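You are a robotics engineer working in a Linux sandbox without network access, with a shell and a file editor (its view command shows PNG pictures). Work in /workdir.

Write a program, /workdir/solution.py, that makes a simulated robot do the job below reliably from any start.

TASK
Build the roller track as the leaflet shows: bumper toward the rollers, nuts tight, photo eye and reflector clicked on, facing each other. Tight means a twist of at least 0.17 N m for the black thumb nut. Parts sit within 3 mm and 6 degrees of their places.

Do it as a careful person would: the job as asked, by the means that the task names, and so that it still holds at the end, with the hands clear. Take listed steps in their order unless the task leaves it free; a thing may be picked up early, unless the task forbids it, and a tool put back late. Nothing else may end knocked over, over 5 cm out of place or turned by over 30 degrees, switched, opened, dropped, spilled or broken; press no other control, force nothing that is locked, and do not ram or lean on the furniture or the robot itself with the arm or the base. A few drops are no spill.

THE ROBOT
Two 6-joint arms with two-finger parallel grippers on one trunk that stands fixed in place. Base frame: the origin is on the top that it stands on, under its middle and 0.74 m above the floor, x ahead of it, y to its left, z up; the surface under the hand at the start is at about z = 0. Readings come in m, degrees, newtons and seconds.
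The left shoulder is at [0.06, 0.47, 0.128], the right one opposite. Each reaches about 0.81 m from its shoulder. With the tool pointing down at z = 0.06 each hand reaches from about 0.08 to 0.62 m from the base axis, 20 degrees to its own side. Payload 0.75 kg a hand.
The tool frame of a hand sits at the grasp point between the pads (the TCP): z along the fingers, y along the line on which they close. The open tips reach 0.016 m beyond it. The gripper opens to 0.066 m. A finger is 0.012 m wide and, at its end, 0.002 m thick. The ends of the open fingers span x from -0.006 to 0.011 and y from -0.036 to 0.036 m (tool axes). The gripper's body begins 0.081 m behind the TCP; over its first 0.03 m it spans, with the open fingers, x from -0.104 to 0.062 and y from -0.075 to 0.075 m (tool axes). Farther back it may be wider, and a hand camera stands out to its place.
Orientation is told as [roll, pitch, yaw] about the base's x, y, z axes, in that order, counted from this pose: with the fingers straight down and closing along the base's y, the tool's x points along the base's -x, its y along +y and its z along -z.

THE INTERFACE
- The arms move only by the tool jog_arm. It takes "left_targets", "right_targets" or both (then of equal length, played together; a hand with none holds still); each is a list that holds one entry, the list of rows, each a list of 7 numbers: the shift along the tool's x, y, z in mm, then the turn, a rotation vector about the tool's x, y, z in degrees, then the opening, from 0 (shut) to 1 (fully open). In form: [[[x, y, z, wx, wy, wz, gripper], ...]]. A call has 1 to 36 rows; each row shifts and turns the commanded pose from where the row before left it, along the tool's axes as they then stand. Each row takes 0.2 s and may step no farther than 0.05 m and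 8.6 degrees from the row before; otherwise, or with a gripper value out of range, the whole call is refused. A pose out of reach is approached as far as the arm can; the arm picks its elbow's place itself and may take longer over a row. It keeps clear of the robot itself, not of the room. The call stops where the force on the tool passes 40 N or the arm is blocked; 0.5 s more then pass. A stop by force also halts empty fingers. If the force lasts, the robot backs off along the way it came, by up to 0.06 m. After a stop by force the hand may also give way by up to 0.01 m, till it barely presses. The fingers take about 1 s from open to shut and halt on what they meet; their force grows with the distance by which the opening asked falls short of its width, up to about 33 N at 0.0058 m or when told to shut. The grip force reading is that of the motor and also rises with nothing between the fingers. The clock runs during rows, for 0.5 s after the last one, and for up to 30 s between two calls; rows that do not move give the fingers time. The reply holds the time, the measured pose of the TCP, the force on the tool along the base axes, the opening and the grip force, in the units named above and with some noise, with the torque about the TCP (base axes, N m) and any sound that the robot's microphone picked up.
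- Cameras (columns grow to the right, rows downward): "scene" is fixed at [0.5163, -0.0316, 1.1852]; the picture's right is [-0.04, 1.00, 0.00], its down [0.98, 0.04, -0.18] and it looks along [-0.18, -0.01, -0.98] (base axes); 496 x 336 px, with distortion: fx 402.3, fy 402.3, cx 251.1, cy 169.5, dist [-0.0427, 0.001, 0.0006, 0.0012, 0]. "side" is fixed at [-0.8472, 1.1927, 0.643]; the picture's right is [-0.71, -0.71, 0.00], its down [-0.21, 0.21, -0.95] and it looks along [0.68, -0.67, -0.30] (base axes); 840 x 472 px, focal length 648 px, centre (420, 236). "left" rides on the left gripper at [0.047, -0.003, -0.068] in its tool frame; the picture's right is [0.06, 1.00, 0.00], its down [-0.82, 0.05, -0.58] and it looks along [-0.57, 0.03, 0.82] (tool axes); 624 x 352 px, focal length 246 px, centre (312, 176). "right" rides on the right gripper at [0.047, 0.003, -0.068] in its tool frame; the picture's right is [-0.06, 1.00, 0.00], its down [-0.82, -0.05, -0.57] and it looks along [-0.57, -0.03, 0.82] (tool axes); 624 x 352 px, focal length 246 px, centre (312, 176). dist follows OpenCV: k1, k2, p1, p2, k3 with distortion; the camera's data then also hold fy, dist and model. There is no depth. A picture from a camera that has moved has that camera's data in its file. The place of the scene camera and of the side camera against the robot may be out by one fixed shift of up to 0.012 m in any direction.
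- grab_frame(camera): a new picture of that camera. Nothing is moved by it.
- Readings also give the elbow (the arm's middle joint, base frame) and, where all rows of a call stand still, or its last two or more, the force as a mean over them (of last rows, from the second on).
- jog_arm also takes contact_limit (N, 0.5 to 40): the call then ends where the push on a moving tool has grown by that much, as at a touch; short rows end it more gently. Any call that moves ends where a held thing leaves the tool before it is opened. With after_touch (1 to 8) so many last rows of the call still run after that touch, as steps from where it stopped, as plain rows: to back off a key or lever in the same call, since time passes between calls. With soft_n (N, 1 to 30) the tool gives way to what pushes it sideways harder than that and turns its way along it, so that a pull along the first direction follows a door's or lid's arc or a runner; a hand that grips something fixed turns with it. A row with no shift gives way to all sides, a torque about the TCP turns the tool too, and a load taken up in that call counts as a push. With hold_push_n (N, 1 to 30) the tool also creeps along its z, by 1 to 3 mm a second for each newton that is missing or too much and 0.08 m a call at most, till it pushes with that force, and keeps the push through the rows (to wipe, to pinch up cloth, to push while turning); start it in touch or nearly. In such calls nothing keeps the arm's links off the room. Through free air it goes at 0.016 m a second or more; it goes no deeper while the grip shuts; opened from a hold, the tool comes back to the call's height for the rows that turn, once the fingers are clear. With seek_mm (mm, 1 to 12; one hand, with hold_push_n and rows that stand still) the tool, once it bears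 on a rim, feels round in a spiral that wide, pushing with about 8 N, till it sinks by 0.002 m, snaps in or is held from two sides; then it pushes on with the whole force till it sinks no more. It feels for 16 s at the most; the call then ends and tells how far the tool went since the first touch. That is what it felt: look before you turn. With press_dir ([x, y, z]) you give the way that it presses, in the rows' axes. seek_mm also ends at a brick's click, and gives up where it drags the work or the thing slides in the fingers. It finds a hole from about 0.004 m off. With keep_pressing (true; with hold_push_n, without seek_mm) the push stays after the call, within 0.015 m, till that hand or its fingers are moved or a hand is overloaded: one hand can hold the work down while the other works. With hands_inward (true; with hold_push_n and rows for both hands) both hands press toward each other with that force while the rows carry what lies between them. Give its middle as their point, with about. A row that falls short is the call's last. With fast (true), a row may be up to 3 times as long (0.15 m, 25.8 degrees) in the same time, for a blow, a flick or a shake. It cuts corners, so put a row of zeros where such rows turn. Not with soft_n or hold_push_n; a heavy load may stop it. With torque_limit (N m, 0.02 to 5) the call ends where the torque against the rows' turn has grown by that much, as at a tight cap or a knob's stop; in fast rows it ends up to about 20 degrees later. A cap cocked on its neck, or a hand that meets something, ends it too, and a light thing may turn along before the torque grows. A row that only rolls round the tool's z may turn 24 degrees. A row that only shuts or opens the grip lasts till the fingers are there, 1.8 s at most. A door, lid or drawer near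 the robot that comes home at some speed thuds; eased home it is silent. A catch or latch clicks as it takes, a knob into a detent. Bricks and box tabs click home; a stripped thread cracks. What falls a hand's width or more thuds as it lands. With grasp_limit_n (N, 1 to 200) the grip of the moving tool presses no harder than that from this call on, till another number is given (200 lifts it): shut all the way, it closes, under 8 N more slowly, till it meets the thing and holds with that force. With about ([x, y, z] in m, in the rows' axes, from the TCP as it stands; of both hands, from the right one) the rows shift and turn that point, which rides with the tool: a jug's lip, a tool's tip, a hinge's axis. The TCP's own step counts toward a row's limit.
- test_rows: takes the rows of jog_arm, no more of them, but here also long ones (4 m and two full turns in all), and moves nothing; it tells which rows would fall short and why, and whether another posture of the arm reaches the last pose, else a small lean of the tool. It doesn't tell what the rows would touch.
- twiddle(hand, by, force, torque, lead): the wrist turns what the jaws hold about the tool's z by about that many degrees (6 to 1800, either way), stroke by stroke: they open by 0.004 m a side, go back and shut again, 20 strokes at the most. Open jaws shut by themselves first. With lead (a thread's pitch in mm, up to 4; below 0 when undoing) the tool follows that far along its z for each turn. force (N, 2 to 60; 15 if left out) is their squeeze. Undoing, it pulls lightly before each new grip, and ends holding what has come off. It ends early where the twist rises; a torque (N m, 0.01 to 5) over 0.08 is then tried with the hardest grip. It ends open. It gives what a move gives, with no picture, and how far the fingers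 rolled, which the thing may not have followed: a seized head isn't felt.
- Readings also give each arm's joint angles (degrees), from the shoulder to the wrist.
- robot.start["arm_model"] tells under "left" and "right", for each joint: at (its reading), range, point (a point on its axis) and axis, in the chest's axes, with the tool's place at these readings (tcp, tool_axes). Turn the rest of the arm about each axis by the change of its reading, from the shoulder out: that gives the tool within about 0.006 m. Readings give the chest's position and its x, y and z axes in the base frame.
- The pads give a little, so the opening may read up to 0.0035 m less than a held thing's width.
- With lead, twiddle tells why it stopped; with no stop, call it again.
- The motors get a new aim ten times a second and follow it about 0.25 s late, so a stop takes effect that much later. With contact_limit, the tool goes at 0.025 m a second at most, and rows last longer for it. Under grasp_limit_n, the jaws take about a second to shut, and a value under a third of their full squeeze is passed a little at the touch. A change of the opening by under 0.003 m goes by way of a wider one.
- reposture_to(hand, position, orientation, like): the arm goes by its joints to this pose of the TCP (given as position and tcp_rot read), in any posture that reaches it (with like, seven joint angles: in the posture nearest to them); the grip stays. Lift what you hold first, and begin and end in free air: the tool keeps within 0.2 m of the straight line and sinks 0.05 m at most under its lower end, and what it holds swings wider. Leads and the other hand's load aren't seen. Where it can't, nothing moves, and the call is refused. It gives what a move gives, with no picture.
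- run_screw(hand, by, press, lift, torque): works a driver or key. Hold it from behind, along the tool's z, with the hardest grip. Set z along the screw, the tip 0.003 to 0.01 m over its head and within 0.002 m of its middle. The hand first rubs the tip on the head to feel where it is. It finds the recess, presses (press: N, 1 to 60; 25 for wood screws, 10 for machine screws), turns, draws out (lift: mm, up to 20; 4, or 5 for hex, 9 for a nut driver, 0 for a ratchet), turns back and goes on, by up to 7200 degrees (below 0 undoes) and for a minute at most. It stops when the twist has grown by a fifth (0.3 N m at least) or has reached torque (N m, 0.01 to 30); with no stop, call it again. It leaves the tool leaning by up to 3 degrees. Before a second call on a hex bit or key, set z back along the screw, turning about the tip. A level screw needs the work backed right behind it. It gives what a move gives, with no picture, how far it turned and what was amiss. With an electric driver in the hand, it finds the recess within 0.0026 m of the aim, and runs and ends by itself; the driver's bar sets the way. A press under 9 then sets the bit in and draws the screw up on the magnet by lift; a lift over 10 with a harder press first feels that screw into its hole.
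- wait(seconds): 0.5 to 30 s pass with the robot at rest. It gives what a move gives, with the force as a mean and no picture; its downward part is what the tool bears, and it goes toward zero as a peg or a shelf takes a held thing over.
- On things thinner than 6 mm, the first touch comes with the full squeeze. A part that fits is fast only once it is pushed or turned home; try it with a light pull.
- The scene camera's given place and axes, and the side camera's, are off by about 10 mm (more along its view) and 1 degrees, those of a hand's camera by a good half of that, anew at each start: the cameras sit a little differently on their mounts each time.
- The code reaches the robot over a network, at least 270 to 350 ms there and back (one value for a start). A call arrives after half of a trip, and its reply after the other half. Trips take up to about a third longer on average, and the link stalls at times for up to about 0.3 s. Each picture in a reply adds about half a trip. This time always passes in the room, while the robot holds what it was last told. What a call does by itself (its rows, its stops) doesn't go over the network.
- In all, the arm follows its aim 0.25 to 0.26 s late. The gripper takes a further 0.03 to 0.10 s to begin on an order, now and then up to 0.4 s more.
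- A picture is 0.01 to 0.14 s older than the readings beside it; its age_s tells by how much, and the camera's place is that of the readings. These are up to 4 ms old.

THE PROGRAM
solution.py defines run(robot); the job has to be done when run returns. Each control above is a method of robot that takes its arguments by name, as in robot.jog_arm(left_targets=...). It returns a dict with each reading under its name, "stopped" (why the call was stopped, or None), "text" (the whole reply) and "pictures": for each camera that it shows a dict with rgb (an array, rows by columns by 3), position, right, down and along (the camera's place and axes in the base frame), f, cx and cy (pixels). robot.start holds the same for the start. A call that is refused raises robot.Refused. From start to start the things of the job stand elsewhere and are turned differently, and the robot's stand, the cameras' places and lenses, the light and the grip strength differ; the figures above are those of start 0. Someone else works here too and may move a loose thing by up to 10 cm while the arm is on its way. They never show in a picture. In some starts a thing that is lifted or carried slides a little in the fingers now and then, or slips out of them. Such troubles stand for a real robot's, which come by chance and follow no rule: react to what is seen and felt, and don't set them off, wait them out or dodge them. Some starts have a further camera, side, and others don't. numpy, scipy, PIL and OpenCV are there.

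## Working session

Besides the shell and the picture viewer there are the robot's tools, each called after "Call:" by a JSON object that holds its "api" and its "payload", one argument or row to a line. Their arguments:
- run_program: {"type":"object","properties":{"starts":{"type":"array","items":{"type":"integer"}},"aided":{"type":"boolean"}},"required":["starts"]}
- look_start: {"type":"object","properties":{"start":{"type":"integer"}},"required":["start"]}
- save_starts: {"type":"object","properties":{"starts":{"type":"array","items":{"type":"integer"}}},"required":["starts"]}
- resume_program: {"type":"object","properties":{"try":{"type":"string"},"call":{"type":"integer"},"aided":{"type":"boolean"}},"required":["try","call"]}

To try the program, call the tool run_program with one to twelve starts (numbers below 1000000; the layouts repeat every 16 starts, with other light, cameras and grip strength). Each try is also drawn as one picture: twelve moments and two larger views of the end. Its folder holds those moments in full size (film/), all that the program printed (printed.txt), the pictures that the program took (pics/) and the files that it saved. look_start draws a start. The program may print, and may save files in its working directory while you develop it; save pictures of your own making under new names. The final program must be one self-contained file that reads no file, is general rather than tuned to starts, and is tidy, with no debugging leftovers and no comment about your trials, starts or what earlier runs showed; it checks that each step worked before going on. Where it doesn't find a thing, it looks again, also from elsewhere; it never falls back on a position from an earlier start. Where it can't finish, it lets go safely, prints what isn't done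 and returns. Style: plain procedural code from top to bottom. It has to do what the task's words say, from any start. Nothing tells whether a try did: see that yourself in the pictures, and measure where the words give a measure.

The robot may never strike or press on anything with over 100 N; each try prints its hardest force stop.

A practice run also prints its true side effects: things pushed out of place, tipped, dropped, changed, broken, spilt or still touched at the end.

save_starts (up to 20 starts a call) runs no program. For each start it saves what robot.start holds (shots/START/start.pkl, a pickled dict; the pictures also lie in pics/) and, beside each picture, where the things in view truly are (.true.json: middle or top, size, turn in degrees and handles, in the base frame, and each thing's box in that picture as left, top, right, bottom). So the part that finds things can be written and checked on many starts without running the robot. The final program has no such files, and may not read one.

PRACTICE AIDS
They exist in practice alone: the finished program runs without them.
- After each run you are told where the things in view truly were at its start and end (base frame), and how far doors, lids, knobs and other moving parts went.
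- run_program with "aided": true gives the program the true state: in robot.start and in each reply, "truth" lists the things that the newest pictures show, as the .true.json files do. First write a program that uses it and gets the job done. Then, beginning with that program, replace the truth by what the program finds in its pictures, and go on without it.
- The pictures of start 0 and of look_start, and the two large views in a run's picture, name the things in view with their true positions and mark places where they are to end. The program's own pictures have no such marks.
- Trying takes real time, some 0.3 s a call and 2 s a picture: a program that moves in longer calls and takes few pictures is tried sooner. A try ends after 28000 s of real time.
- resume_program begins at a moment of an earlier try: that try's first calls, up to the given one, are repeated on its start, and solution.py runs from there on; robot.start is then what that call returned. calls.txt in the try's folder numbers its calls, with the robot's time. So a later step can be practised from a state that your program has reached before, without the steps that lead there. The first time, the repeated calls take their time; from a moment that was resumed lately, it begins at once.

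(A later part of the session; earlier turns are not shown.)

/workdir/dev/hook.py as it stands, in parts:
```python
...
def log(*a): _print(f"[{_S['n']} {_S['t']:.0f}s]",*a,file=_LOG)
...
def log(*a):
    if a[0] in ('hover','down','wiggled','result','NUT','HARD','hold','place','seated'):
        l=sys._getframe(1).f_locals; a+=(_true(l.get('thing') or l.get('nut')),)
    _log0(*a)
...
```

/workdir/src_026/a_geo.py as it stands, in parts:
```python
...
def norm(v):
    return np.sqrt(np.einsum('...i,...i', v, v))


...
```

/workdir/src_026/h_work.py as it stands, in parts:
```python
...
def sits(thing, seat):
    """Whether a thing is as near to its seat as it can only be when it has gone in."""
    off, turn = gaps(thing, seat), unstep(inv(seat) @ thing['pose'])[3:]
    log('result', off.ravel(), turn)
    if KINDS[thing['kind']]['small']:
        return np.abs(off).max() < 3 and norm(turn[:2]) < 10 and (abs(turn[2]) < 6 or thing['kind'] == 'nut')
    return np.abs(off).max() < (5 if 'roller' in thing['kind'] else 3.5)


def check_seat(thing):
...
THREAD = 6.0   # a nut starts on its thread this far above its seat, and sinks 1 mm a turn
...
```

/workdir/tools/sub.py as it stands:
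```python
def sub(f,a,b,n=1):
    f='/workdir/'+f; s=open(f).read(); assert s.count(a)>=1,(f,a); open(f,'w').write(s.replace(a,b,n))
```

View /workdir/v/ends.png

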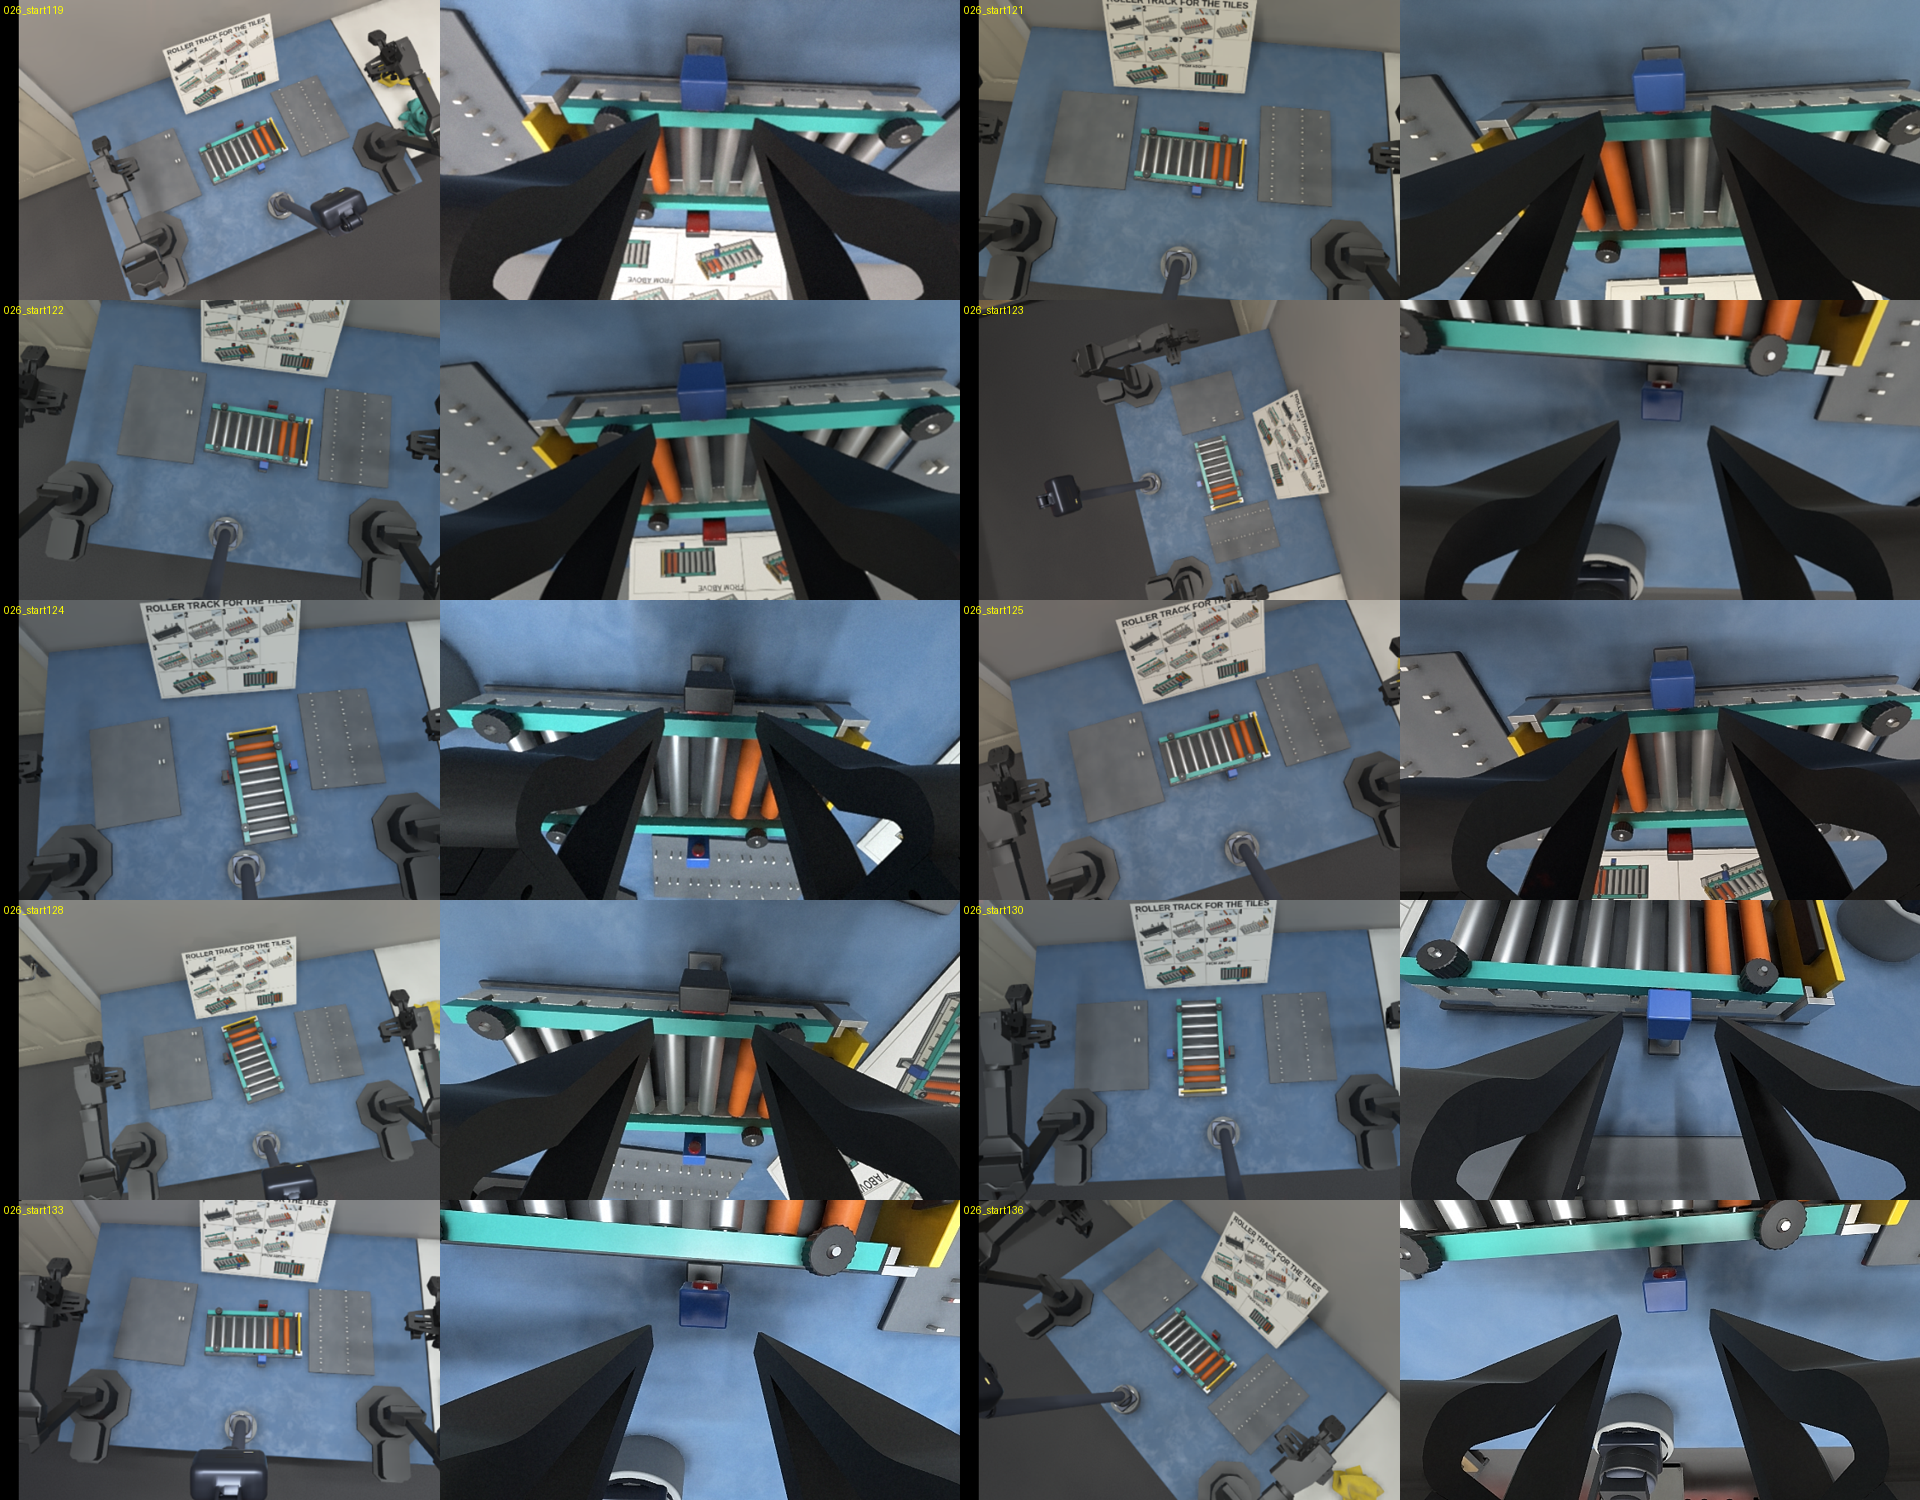

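```bash
cd /workdir; python - <<'EOF'
exec(open('tools/sub.py').read())
sub('src/h_work.py', """    log('result', off.ravel(), turn)
    if KINDS[thing['kind']]['small']:
        return np.abs(off).max() < 3 and norm(turn[:2]) < 10 and (abs(turn[2]) < 6 or thing['kind'] == 'nut')
""", """    log('result', off.ravel(), turn)
    if thing['kind'] == 'nut':
        return np.abs(off + THREAD / 2 * Z).max(0).tolist() < [3, 3, 3 + THREAD / 2] and norm(turn[:2]) < 10
    if KINDS[thing['kind']]['small']:
        return np.abs(off).max() < 3 and norm(turn[:2]) < 10 and abs(turn[2]) < 6
""")
sub('src/h_work.py', "np.abs(off + THREAD / 2 * Z).max(0).tolist() < [3, 3, 3 + THREAD / 2] and", "(np.abs(off + THREAD / 2 * Z) < 3 + THREAD / 2 * Z).all() and")
EOF
grep -n "def sits" -A 12 src/h_work.py; cat tools/mk.py; cat tools/smoke.py
```

```text
277:def sits(thing, seat):
278-    """Whether a thing is as near to its seat as it can only be when it has gone in."""
279-    off, turn = gaps(thing, seat), unstep(inv(seat) @ thing['pose'])[3:]
280-    log('result', off.ravel(), turn)
281-    if thing['kind'] == 'nut':
282-        return (np.abs(off + THREAD / 2 * Z) < 3 + THREAD / 2 * Z).all() and norm(turn[:2]) < 10
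283-    if KINDS[thing['kind']]['small']:
284-        return np.abs(off).max() < 3 and norm(turn[:2]) < 10 and abs(turn[2]) < 6
285-    return np.abs(off).max() < (5 if 'roller' in thing['kind'] else 3.5)
286-
287-
288-def check_seat(thing):
289-    """Looks at a fitted thing, from up to three sides, until it is seen to sit. If it does not, it counts as loose again."""
# mk.py experiment.py : solution.py = src/* + dev/hook.py + experiment
import glob,sys
s=''.join(open(f).read() for f in sorted(glob.glob('/workdir/src/*.py')))
if len(sys.argv)==1: s=''.join(l for l in s.splitlines(True) if not l.lstrip().startswith('log('))
if len(sys.argv)>1: s+='\n\n'+open('/workdir/dev/hook.py').read()+'\n\n'+''.join(open(f).read() for f in sys.argv[1:])
compile(s,'solution.py','exec'); open('/workdir/solution.py','w').write(s)
# runs solution.py for a few calls on a stub robot, to catch slips in the wrappers
import os,pickle,runpy,numpy as np
os.environ['OPENBLAS_NUM_THREADS']='1'
os.makedirs('/tmp/smoke_start0',exist_ok=True); os.chdir('/tmp/smoke_start0')
st=pickle.load(open('/workdir/shots/0/start.pkl','rb')); st.pop('truth',None)
class R:
    start=st; n=0
    class Refused(Exception): pass
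    def jog_arm(s,**a):
        s.n+=1
        if s.n>6: raise SystemExit('smoke ok')
        return dict(st,stopped=None,text='')
    def grab_frame(s,camera): return dict(pictures=st['pictures'],text='',time=1)
runpy.run_path('/workdir/solution.py')['run'](R())
```

```bash
cd /workdir; cat src/a_geo.py src/b_shapes.py src/c_see.py
```

```text
"""Builds the roller track: strips, rollers, end stop, guide rails, nuts, photo eye and reflector.

Lengths are in mm and poses are 4 x 4 matrices. The readings of the arms are degrees off, so every
grip and every fit is aimed by matching the edges of a model of the part to a hand camera's picture.
"""
import functools
import itertools

import cv2
import numpy as np
from scipy.spatial import ConvexHull
from scipy.spatial.transform import Rotation

cv2.setNumThreads(1)
X, Y, Z = np.eye(3)


# ---------------------------------------------------------------- poses

def pose(shift=(0, 0, 0), turn=(0, 0, 0)):
    """Pose from a shift and a rotation vector in degrees."""
    T = np.eye(4)
    T[:3, :3] = cv2.Rodrigues(np.radians(np.array(turn, float)))[0]
    T[:3, 3] = shift
    return T


def step(v):
    return pose(v[:3], v[3:])


def unstep(T):
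    return np.r_[T[:3, 3], np.degrees(Rotation.from_matrix(T[:3, :3]).as_rotvec())]


def frame(x, z, origin):
    """Pose with the given z axis, and with its x axis as near to x as can be."""
    z = unit(z)
    y = unit(np.cross(z, x))
    T = np.eye(4)
    T[:3] = np.c_[np.cross(y, z), y, z, origin]
    return T


def inv(T):
    return np.linalg.inv(T)


def adjoint(T):
    """Takes small steps from the frame of T to the frame that T is given in."""
    R = T[:3, :3]
    return np.block([[R, np.radians(np.cross(T[:3, 3], R.T).T)], [0 * R, R]])


def carry(T, points):
    return np.asarray(points, float) @ T[:3, :3].T + T[:3, 3]


def norm(v):
    return np.sqrt(np.einsum('...i,...i', v, v))


def unit(v):
    return np.asarray(v, float) / (norm(v)[..., None] + 1e-12)


def angle(a, b):
    return np.degrees(np.arccos(np.clip(unit(a) @ unit(b), -1, 1)))


def heading(v):
    return np.degrees(np.arctan2(v[1], v[0]))


def shifted(T, by):
    return pose(by) @ T


def turned(T, turn, about):
    return pose(about, turn) @ pose(-np.asarray(about, float)) @ T


def spin(axis, degrees):
    return pose(turn=np.asarray(axis) * degrees)


def loose(T, about, mm, degrees):
    """A spread for track: likely shifts along and turns about the axes of the frame that T is given in."""
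    sizes = np.diag(np.r_[np.ones(3) * mm, np.ones(3) * degrees])
    return adjoint(inv(T) @ pose(carry(T, about))) @ sizes


# ---------------------------------------------------------------- shapes
# A shape holds points on its edges (place, tangent and the normals of the two faces that meet there),
# tubes, whose outline depends on the view, and convex solids, which hide what lies behind them.

def solid(corners):
    """Its first point is its middle, and the second the corner farthest from there."""
    middle = np.mean(corners, axis=0)
    corners = np.array([middle, *sorted(corners, key=lambda corner: -norm(corner - middle))])
    planes = np.unique(ConvexHull(corners).equations.round(4), axis=0)
    return dict(edges=[], tubes=[], solids=[(corners, planes)])


def edge(a, b, n1, n2, gap=2.0):
    """A straight edge from a to b, between faces with these normals."""
    a, b = np.array(a, float), np.array(b, float)
    count = max(1, int(norm(b - a) / gap + 0.37))
    places = a + np.outer((np.arange(count) + 0.5) / count, b - a)
    return dict(edges=[np.c_[places, np.tile(np.r_[unit(b - a), n1, n2], (count, 1))]], tubes=[], solids=[])


def join(*shapes):
    return {key: [item for shape in shapes for item in shape[key]] for key in ('edges', 'tubes', 'solids')}


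def moved(shape, T):
    R = T[:3, :3]
    return dict(edges=[np.c_[carry(T, e[:, :3]), (e[:, 3:].reshape(-1, 3) @ R.T).reshape(-1, 9)] for e in shape['edges']],
                tubes=[(carry(T, a), carry(T, b), r) for a, b, r in shape['tubes']],
                solids=[(carry(T, corners), planes @ inv(T)) for corners, planes in shape['solids']])


def prism(profile, y0, y1, foot=True):
    """Edges of a profile, given counterclockwise in x and z, drawn out along y."""
    points = [np.array([x, 0.0, z]) for x, z in profile]
    sides = list(zip(points, points[1:] + points[:1]))
    normals = [unit(np.cross(Y, b - a)) for a, b in sides]
    pieces = []
    for i, (a, b) in enumerate(sides):
        if foot or normals[i][2] > -0.9:
            pieces += [edge(a + y * Y, b + y * Y, normals[i], side * Y) for y, side in ((y0, -1), (y1, 1))]
        if foot or min(normals[i][2], normals[i - 1][2]) > -0.9:
            pieces.append(edge(a + y0 * Y, a + y1 * Y, normals[i], normals[i - 1]))
    return join(*pieces)


def block(xs, ys, zs):
    return solid([(x, y, z) for x in xs for y in ys for z in zs])


def box(xs, ys, zs, foot=True):
    (x0, x1), (y0, y1), (z0, z1) = sorted(xs), sorted(ys), sorted(zs)
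    return join(prism([(x0, z0), (x1, z0), (x1, z1), (x0, z1)], y0, y1, foot), block(xs, ys, zs))


def ring(x, y, z, radius, up=1, outer=1):
    """A level circular edge: the outer rim of a face that looks up or down, or a circle within that face."""
    turn = np.linspace(0, 2 * np.pi, int(8 + 3.3 * radius), endpoint=False)
    out = np.c_[np.cos(turn), np.sin(turn), 0 * turn]
    points = np.c_[[x, y, z] + radius * out, np.cross(Z, out), np.tile(up * Z, (len(out), 1)), out if outer else 0 * out]
    return dict(edges=[points], tubes=[], solids=[])


def cylinder(x, y, radius, z0, z1, foot=True):
    """An upright cylinder, with or without an edge at its foot."""
    turn = np.linspace(0, 2 * np.pi, 12, endpoint=False)
    body = solid([(x + radius * np.cos(t), y + radius * np.sin(t), z) for t in turn for z in (z0, z1)])
    body['tubes'] = [(np.array([x, y, z0], float), np.array([x, y, z1], float), radius)]
    return join(body, ring(x, y, z1, radius), *([ring(x, y, z0, radius, -1)] if foot else []))


def cloud(shape, gap=3.0):
    """Points on the surfaces of a shape's solids."""
    points = []
    for corners, _ in shape['solids']:
        for a, b, c in corners[ConvexHull(corners).simplices]:
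            count = int(max(norm(b - a), norm(c - a), norm(c - b)) / gap) + 1
            u, v = np.mgrid[:count + 1, :count + 1].reshape(2, -1, 1) / count
            points.append((a + u * (b - a) + v * (c - a))[(u + v)[:, 0] < 1.001])
    points = np.vstack(points)
    return points[np.unique((points * 1.3 / gap).round(), axis=0, return_index=True)[1]]


def fingers(opening):
    """The fingers and the gripper's front in the tool's frame."""
    blade = [(8.4, 0, 16), (-1.2, 0, 16), (8.4, 1.9, 16), (-1.2, 1.9, 16), (-32, 8.6, -68), (-32, 38, -68),
             (19.5, 25.6, -38.8), (18.5, 5.6, -38.8), (19.5, 38, -68), (18.5, 8.6, -68)]
    root = [(x, y, z) for x, z in ((15, -37), (22, -44), (26, -49), (27.5, -54), (27, -75), (15, -75)) for y in (6, 36)]
    return join(*(solid([(x, side * (opening / 2 + y), z) for x, y, z in part]) for part in (blade, root) for side in (-1, 1)))


def finger_edges(opening):
    lines = [((8.4, 0, 16), (-1.2, 0, 16), 0.8), ((-1.2, 0, 16), (-25.7, 6.8, -50.8), 2), ((8.4, 1.9, 16), (19.5, 25.6, -38.8), 2)]
    return join(*(edge(*[(x, side * (opening / 2 + y), z) for x, y, z in (a, b)], X, -Z, gap) for a, b, gap in lines for side in (-1, 1)))


def bed_shape():
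    """The origin lies on the table amid the four studs, and x points to the end stop."""
    pieces = [box((-150, 176.7), (-75.3, 75.3), (0.3, 9.4))]
    for side in (-1, 1):
        post = [(151, 59), (158.3, 59), (158.3, 68.7), (165.5, 68.7), (165.5, 59), (172.8, 59), (172.8, 74.8), (151, 74.8)]
        pieces += [box((-142.4, 142.4), (58 * side, 72 * side), (9.4, 18.1), False),
                   box((28, 56), (75.3 * side, 109 * side), (0.3, 9)),
                   cylinder(42, 97 * side, 7, 9, 36.7), cylinder(42, 97 * side, 3.75, 36.7, 45.5),
                   cylinder(-105, 65 * side, 2.7, 18, 66), cylinder(105, 65 * side, 2.7, 18, 66),
                   moved(prism([(x, y * side) for x, y in post[::side]], -42, -9.4), pose(turn=(-90, 0, 0))),
                   block((151, 158.3), (59 * side, 74.8 * side), (9, 42)), block((165.5, 172.8), (59 * side, 74.8 * side), (9, 42)),
                   block((158.3, 165.5), (68.7 * side, 74.8 * side), (9, 42))]
    return join(*pieces)


def strip_shape():
    notches = 35 * (np.arange(8) - 3.5)
    profile = [(-142.5, 0), (142.5, 0), (142.5, 20)]
    for x in notches[::-1]:
        profile += [(x + 5.5, 20), (x + 3.7, 18), (x + 3.7, 9), (x - 3.7, 9), (x - 3.7, 18), (x - 5.5, 20)]
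    teeth = zip(np.r_[-142.5, notches + 3.7], np.r_[notches - 3.7, 142.5])
    return join(prism(profile + [(-142.5, 20)], -7, 7), block((-142.5, 142.5), (-7, 7), (0, 9)),
                *(solid([(x, y, z) for x, z in ((a, 9), (b, 9), (a, 18), (b, 18), (a + 1.8, 20), (b - 1.8, 20)) for y in (-7, 7)]) for a, b in teeth),
                *(ring(x, 0, z, 3.3, up, 0) for x in (-105, 105) for z, up in ((0, -1), (20, 1))))


def roller_shape():
    end = join(ring(0, 0, 55.9, 9.7), ring(0, 0, 56.2, 8.3, 1, 0), ring(0, 0, 56.2, 2.95, 1, 0), cylinder(0, 0, 2.95, 56.2, 69, False))
    return join(moved(dict(cylinder(0, 0, 10, -55, 55), edges=[]), ALONG_X), moved(end, ALONG_X), moved(end, inv(ALONG_X)))


ALONG_X = pose(turn=(0, 90, 0))
TRAY = 8   # the height of a tray's top
BED = bed_shape()
STRIP = strip_shape()
RAIL = join(box((-142.5, 142.5), (-7, 7), (0, 12)), *(ring(x, 0, z, 3.3, up, 0) for x in (-105, 105) for z, up in ((0, -1), (12, 1))))
ROLLER = roller_shape()
STOP = join(box((-67.2, 67.2), (-3, 3), (0, 51.8)), box((-39.5, 39.5), (3, 9), (33.2, 47)))
NUT = join(cylinder(0, 0, 11.3, 4, 12.8), ring(0, 0, 12.8, 3.2, 1, 0), cylinder(0, 0, 8.7, 0, 4), ring(0, 0, 0, 3.2, -1, 0))
EYE = join(box((-9.6, 9.6), (-12.7, 12.7), (0, 33.5)), moved(cylinder(0, 0, 6.7, 9.6, 13), pose((0, 0, 24.4)) @ ALONG_X))
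REFLECTOR = join(box((-7.6, 7.6), (-14.6, 14.6), (0, 35.4)), box((7.6, 9.5), (-13.6, 13.6), (12.9, 35.2)))
LEAFLET = moved(box((0, 1.5), (-210, 210), (0, 300)), pose(turn=(0, 32, 0)))
BODY = join(block((-30, 30), (-79, 79), (-115, -74)), block((-35, 35), (-40, 40), (-215, -115)), block((30, 64), (-16, 16), (-112, -58)),
            solid([(x, y, z) for x, z in ((-30, -100), (-100, -82), (-135, -115), (-135, -160), (-30, -160)) for y in (-28, 28)]))


# ---------------------------------------------------------------- matching shapes to pictures

def prepare(raw):
    """A picture without distortion, with its camera's pose as read and its edge strengths."""
    rgb = np.ascontiguousarray(raw['rgb'])
    f, centre = raw['f'], np.array([raw['cx'], raw['cy']]) - 0.5
    if 'dist' in raw:
        given = np.array([[f, 0, centre[0]], [0, raw['fy'], centre[1]], [0, 0, 1]])
        rgb = cv2.undistort(rgb, given, np.array(raw['dist'], float), None, np.array([[f, 0, centre[0]], [0, f, centre[1]], [0, 0, 1]]))
    tone = cv2.GaussianBlur(np.sqrt(rgb.astype(np.float32) + 4), (0, 0), 0.6)
    du, dv = (cv2.Sobel(tone, cv2.CV_32F, a, 1 - a, ksize=3, scale=1 / 8) for a in (1, 0))
    grain = max(0.02, float(np.median(norm(du))))
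    read = frame(np.array(raw['right'], float), np.array(raw['along'], float), np.array(raw['position']) * 1000)
    du, dv = du / grain, dv / grain
    return dict(rgb=rgb, f=f, centre=centre, read=read, pose=read, ridges=ridges(du, dv), du=(32 * du).astype(np.int16), dv=(32 * dv).astype(np.int16))


def project(pic, points):
    """Pixels of points given in the camera's frame."""
    return pic['centre'] + pic['f'] * points[..., :2] / np.maximum(points[..., 2:], 1)


def sample(image, pixels):
    """The values of an image at these places between its pixels."""
    count = pixels.size // 2
    padded = np.zeros((count // 100 + 1, 100, 2), np.float32)
    padded.reshape(-1, 2)[:count] = pixels.reshape(-1, 2)
    values = cv2.remap(image, padded, None, cv2.INTER_LINEAR).reshape(-1, *image.shape[2:])
    return values[:count].reshape(pixels.shape[:-1] + image.shape[2:])


def hidden(eye, points, solids, margin=0.0):
    """Which points lie behind or in one of the solids, as seen from the eye."""
    rays = points - eye
    length = norm(rays)
    rays = rays / length[:, None]
    out = np.zeros(len(points), bool)
    middles, farthest = np.reshape([corners[:2] for corners, _ in solids], (-1, 2, 3)).transpose(1, 0, 2) - eye
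    passing = (middles @ rays.T) ** 2 > (norm(middles) ** 2 - (norm(farthest - middles) + 3) ** 2)[:, None]
    for k in np.flatnonzero(passing.any(1)):
        planes, near = solids[k][1], np.flatnonzero(passing[k] & ~out)
        slope = planes[:, :3] @ rays[near].T + 1e-9
        cross = -(planes[:, :3] @ eye + planes[:, 3] - margin)[:, None] / slope
        enter = np.where(slope < 0, cross, 0).max(0)
        leave = np.where(slope > 0, cross, np.inf).min(0)
        out[near] = enter < np.minimum(leave, length[near])
    return out


def outline(pic, shape, T, others=(), gap=2.5):
    """Points and tangents, in the shape's frame, of the edges that the picture shows when the shape is at T."""
    view = inv(pic['pose']) @ T
    eye = inv(view)[:3, 3]
    edges = np.vstack(shape['edges'])
    sight = unit(eye - edges[:, :3])
    facing = np.maximum((sight * edges[:, 6:9]).sum(1), (sight * edges[:, 9:]).sum(1))
    found = [edges[(facing > 0.03) & (np.abs((sight * edges[:, 3:6]).sum(1)) < 0.97), :6]]
    for a, b, radius in shape['tubes']:
        axis = unit(b - a)
        out = eye - a - axis * ((eye - a) @ axis)
        if norm(out) > 2 * radius:
            near = radius / norm(out)
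            for side in (-1, 1):
                rim = radius * (near * unit(out) + side * np.sqrt(1 - near ** 2) * np.cross(axis, unit(out)))
                found.append(edge(a + rim, b + rim, Z, Z)['edges'][0][:, :6])
    found = np.vstack(found)
    seen = carry(view, found[:, :3])
    pixels = project(pic, seen)
    ahead = project(pic, seen + found[:, 3:] @ view[:3, :3].T) - pixels
    keep = (seen[:, 2] > 20) & (pixels > 3).all(1) & (pixels < np.array(pic['rgb'].shape[1::-1]) - 4).all(1)
    spacing = norm(ahead) * 2 / gap
    keep &= (np.arange(len(found)) * 0.618) % 1 < spacing
    found = found[keep]
    points = carry(T, found[:, :3])
    eye = pic['pose'][:3, 3]
    keep = ~hidden(eye, points, moved(dict(shape, edges=[], tubes=[]), T)['solids'] + list(others), -0.3)
    keep &= ~hidden(np.zeros(3), carry(inv(pic['pose']), points), pic.get('fingers', ()), pic.get('margin', 0.6))
    return found[keep]


def linearise(pic, T, found):
    """Pixels and normals of edge points, and how the pixels move with a small step of the shape in its own frame."""
    view = inv(pic['pose']) @ T
    R = view[:3, :3]
    seen = carry(view, found[:, :3])
    pixels = project(pic, seen)
    lens = np.zeros((len(seen), 2, 3))
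    lens[:, 0, 0] = lens[:, 1, 1] = 1
    lens[:, :, 2] = -seen[:, :2] / seen[:, 2:]
    lens = (lens * (pic['f'] / seen[:, 2])[:, None, None]) @ R
    tangent = unit(np.einsum('nij,nj->ni', lens, found[:, 3:]))
    moves = np.concatenate([lens, np.radians(np.cross(found[:, None, :3], lens))], 2)
    return pixels, tangent[:, ::-1] * [1, -1], moves


def ridges(du, dv):
    """The pixels that lie on edges: column, row, exact place as a complex number, and direction of the normal."""
    uu, uv, vv = (cv2.GaussianBlur(np.einsum('ijk,ijk->ij', a, b), (3, 3), 0) for a, b in ((du, du), (du, dv), (dv, dv)))
    strength = np.sqrt(np.einsum('ijk,ijk->ij', du, du) + np.einsum('ijk,ijk->ij', dv, dv))
    v, u = np.nonzero(strength > 4)
    turn, top = 0.5 * np.arctan2(2 * uv[v, u], uu[v, u] - vv[v, u]), strength[v, u]
    before, after = (sample(strength, np.c_[u + k * np.cos(turn), v + k * np.sin(turn)]) for k in (-1, 1))
    exact = u + 1j * v + np.exp(1j * turn) * 0.5 * (before - after) / np.minimum(before - 2 * top + after, -1e-6)
    return [column[(top >= before) & (top > after)] for column in (u, v, exact.astype(np.complex64), turn)]


def edge_field(pic, low, high, directions):
    """For each of these twelfths of a half turn, and each pixel in a window: the nearest edge pixel that has such a normal."""
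    u, v, exact, turn = pic['ridges']
    inside = (u >= low[0]) & (u < high[0]) & (v >= low[1]) & (v < high[1])
    u, v, exact, turn = u[inside] - low[0], v[inside] - low[1], exact[inside] - complex(*low), turn[inside]
    field = np.full((len(directions), high[1] - low[1], high[0] - low[0]), -1e3, np.complex64)
    for layer, k in zip(field, directions):
        mine = np.cos(2 * (turn - k * np.pi / 12)) > 0.83
        if mine.any():
            blank = np.ones(layer.shape, np.uint8)
            blank[v[mine], u[mine]] = 0
            layer[:] = exact[mine][cv2.distanceTransformWithLabels(blank, cv2.DIST_L2, 3, labelType=cv2.DIST_LABEL_PIXEL)[1] - 1]
    return field


def telling(normals, moves, spread):
    """Weights that let the few points which alone fix some direction count as much as the many on long edges."""
    J = np.einsum('ni,nij->nj', normals, moves) @ spread
    share = np.ones(len(J))
    for _ in range(3):
        share = np.sqrt(share * ((J @ np.linalg.inv((J.T * share) @ J / len(J) + 0.3 * np.eye(J.shape[1]))) * J).sum(1) + 1e-9)
        share = np.minimum(share / share.mean(), 4)
    return share / share.mean()


def search(pic, pixels, normals, moves, spread, tries):
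    """Likely steps of the shape, best first: many random steps within the spread are each drawn to the nearest edges."""
    share = telling(normals, moves, spread).cumsum()
    pick = np.searchsorted(share, (np.arange(150) + 0.5) / 150 * share[-1])
    pixels, normals, moves = pixels[pick], normals[pick] @ [1, 1j], moves[pick] @ spread
    low, high = np.clip([(pixels - 3 * norm(moves)).min(0) - 8, (pixels + 3 * norm(moves)).max(0) + 8], 0, pic['rgb'].shape[1::-1]).astype(int)
    directions, layer = np.unique((np.angle(normals) * 12 / np.pi).round() % 12, return_inverse=True)
    field = edge_field(pic, low, high, directions)
    height, width = field.shape[1:]
    layer = layer * height * width
    moves = (moves[:, 0] + 1j * moves[:, 1]).astype(np.complex64)
    pixels, normals = ((pixels - low) @ [1, 1j]).astype(np.complex64), normals.astype(np.complex64).conj()
    J = (moves * normals[:, None]).real
    free = J.shape[1]
    pairs = (J[:, :, None] * J[:, None, :]).reshape(len(J), -1)
    wide = float(np.sqrt((J ** 2).sum(1).mean()))
    steps = np.random.default_rng(0).normal(size=(int(np.clip(40 * wide, 60, 900)), free)).astype(np.float32) * 1.2
    steps[0] = 0
    for soft in (5, 4, 3, 3, 2, 2, 1.5, 1.5, 1, 1, 1):
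        soft = min(soft, max(1, 0.6 * wide))
        at = pixels + steps @ moves.T
        way = field.ravel()[layer + (at.imag + 0.5).astype(int).clip(0, height - 1) * width + (at.real + 0.5).astype(int).clip(0, width - 1)] - at
        near = 1 / (1 + (way.real ** 2 + way.imag ** 2) / (2 * soft * soft))
        merit = near.mean(1) - 0.003 * (steps ** 2).sum(1)
        order = np.argsort(-merit)[:max(60, int(0.75 * len(steps)))]
        steps, trust, way = steps[order], near[order] ** 2 / (soft * soft), (way[order] * normals).real
        told = (trust @ pairs).reshape(-1, free, free) + np.eye(free, dtype=np.float32)
        steps = steps + np.float32(1.3) * np.linalg.solve(told, ((trust * way) @ J - steps)[..., None])[..., 0]
    chosen = steps[:1]
    for candidate in steps:
        if len(chosen) < tries and np.abs((chosen - candidate) @ J.T).max(1).min() > 1.5:
            chosen = np.vstack([chosen, candidate])
    return chosen @ spread.T


def nearest_edges(pic, pixels, normals, reach):
    """For each point, the way along its normal to the most likely edge, and how clear that edge is."""
    ways = np.arange(-reach - 1, reach + 1.1, 0.5)
    line = pixels[:, None] + normals[:, None] * ways[:, None]
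    du, dv = sample(pic['du'], line) / 32, sample(pic['dv'], line) / 32
    nu, nv = normals[:, 0, None, None], normals[:, 1, None, None]
    across, along = norm(du * nu + dv * nv), norm(du * nv - dv * nu)
    clear = across ** 2 / (across ** 2 + 25) * (across ** 2 / (across ** 2 + along ** 2 + 1e-6)) ** 3
    peak = (across[:, 2:-2] >= across[:, 1:-3]) & (across[:, 2:-2] > across[:, 3:-1])
    best = (peak * clear[:, 2:-2] * np.exp(-(ways[2:-2] / reach) ** 2 * 1.5)).argmax(1) + 2
    rows = np.arange(len(best))
    before, top, after = (across[rows, best + k] for k in (-2, 0, 2))
    way = ways[best] + np.clip(0.5 * (before - after) / np.minimum(before - 2 * top + after, -1e-6), -0.5, 0.5)
    return way, clear[rows, best] * peak[rows, best - 2]


def settle(pic, T, found, origin, spread):
    """Refines a pose on the nearest edges.

    Gives it with the share that shows of its outline and of the edges across its length, and with what the picture tells.
    """
    weight = np.linalg.inv(spread @ spread.T + 1e-6 * np.eye(6))
    for reach in (2.5, 2, 1.5):
        pixels, normals, moves = linearise(pic, T, found)
        way, clear = nearest_edges(pic, pixels, normals, reach)
        J = np.einsum('ni,nij->nj', normals, moves)
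        off, change = unstep(inv(origin) @ T), np.zeros(6)
        for _ in range(3):
            trust = clear / (1 + ((way - J @ change) / (0.4 * reach)) ** 2) ** 2 * min(1, 150 / len(J))
            told = (J.T * trust) @ J
            change = np.linalg.solve(told + weight, (J.T * trust) @ way - weight @ off)
        T = T @ step(change)
    off = off + change
    shows = clear * np.exp(-((way - J @ change) / 0.9) ** 2)
    match, across = float(np.mean(telling(normals, moves, spread) * shows)), (J[:, 0] / norm(moves[..., :3]).max(1)) ** 2
    seen = off + np.linalg.solve(told + 1e-6 * np.eye(6), (J.T * trust) @ (way - J @ change))
    return dict(pose=T, match=match, merit=match - 0.003 * off @ weight @ off, told=told, seen=seen, count=len(found),
                ends=(across @ shows + 1) / (across.sum() + 4))


def track(pic, shape, T, spread, others=(), tries=3, origin=None):
    """Matches a shape to a picture, near the pose T. The columns of spread are the likely steps in the shape's frame."""
    best = dict(pose=T, match=0.0, merit=-1.0, told=np.zeros((6, 6)), seen=np.zeros(6), count=0, ends=0.0)
    found = outline(pic, shape, T, others)
    if len(found) < 8:
        return best
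    for start in search(pic, *linearise(pic, T, found), spread, tries):
        start = T @ step(start)
        shown = outline(pic, shape, start, others)
        if len(shown) >= 8:
            best = max(best, settle(pic, start, shown, *(origin or (T, spread))), key=lambda fit: fit['merit'])
    return best


def hunt(pic, shape, T, spread, others=()):
    """Like track, but starts from several poses where the spread covers many pixels."""
    found = outline(pic, shape, T, others)
    wide = np.sqrt(((linearise(pic, T, found)[2] @ spread) ** 2).sum((1, 2)).mean()) if len(found) else 0
    if wide < 12:
        return track(pic, shape, T, spread, others)
    starts = np.random.default_rng(1).normal(size=(min(int(wide / 3), 12), 6)) * 0.6
    starts[0] = 0
    fits = [track(pic, shape, T @ step(spread @ start), 0.6 * spread, others, 3, (T, spread)) for start in starts]
    best = max(fits, key=lambda fit: fit['merit'])
    return max(best, track(pic, shape, best['pose'], spread * 5 / wide, others, 3, (T, spread)), key=lambda fit: fit['merit'])
```

```bash
cd /workdir; python tools/mk.py && python tools/smoke.py; wc -l solution.py; grep -n "log(\|open(\|pickle\|truth" solution.py | head; rm -rf src_027; cp -r src src_027; cp solution.py solution_027.py
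```

```text
2193 solution.py
1264:    red, green, blue = np.log(cv2.GaussianBlur(pic['rgb'], (0, 0), 0.6).astype(np.float32) + 8).transpose(2, 0, 1)
smoke ok
```

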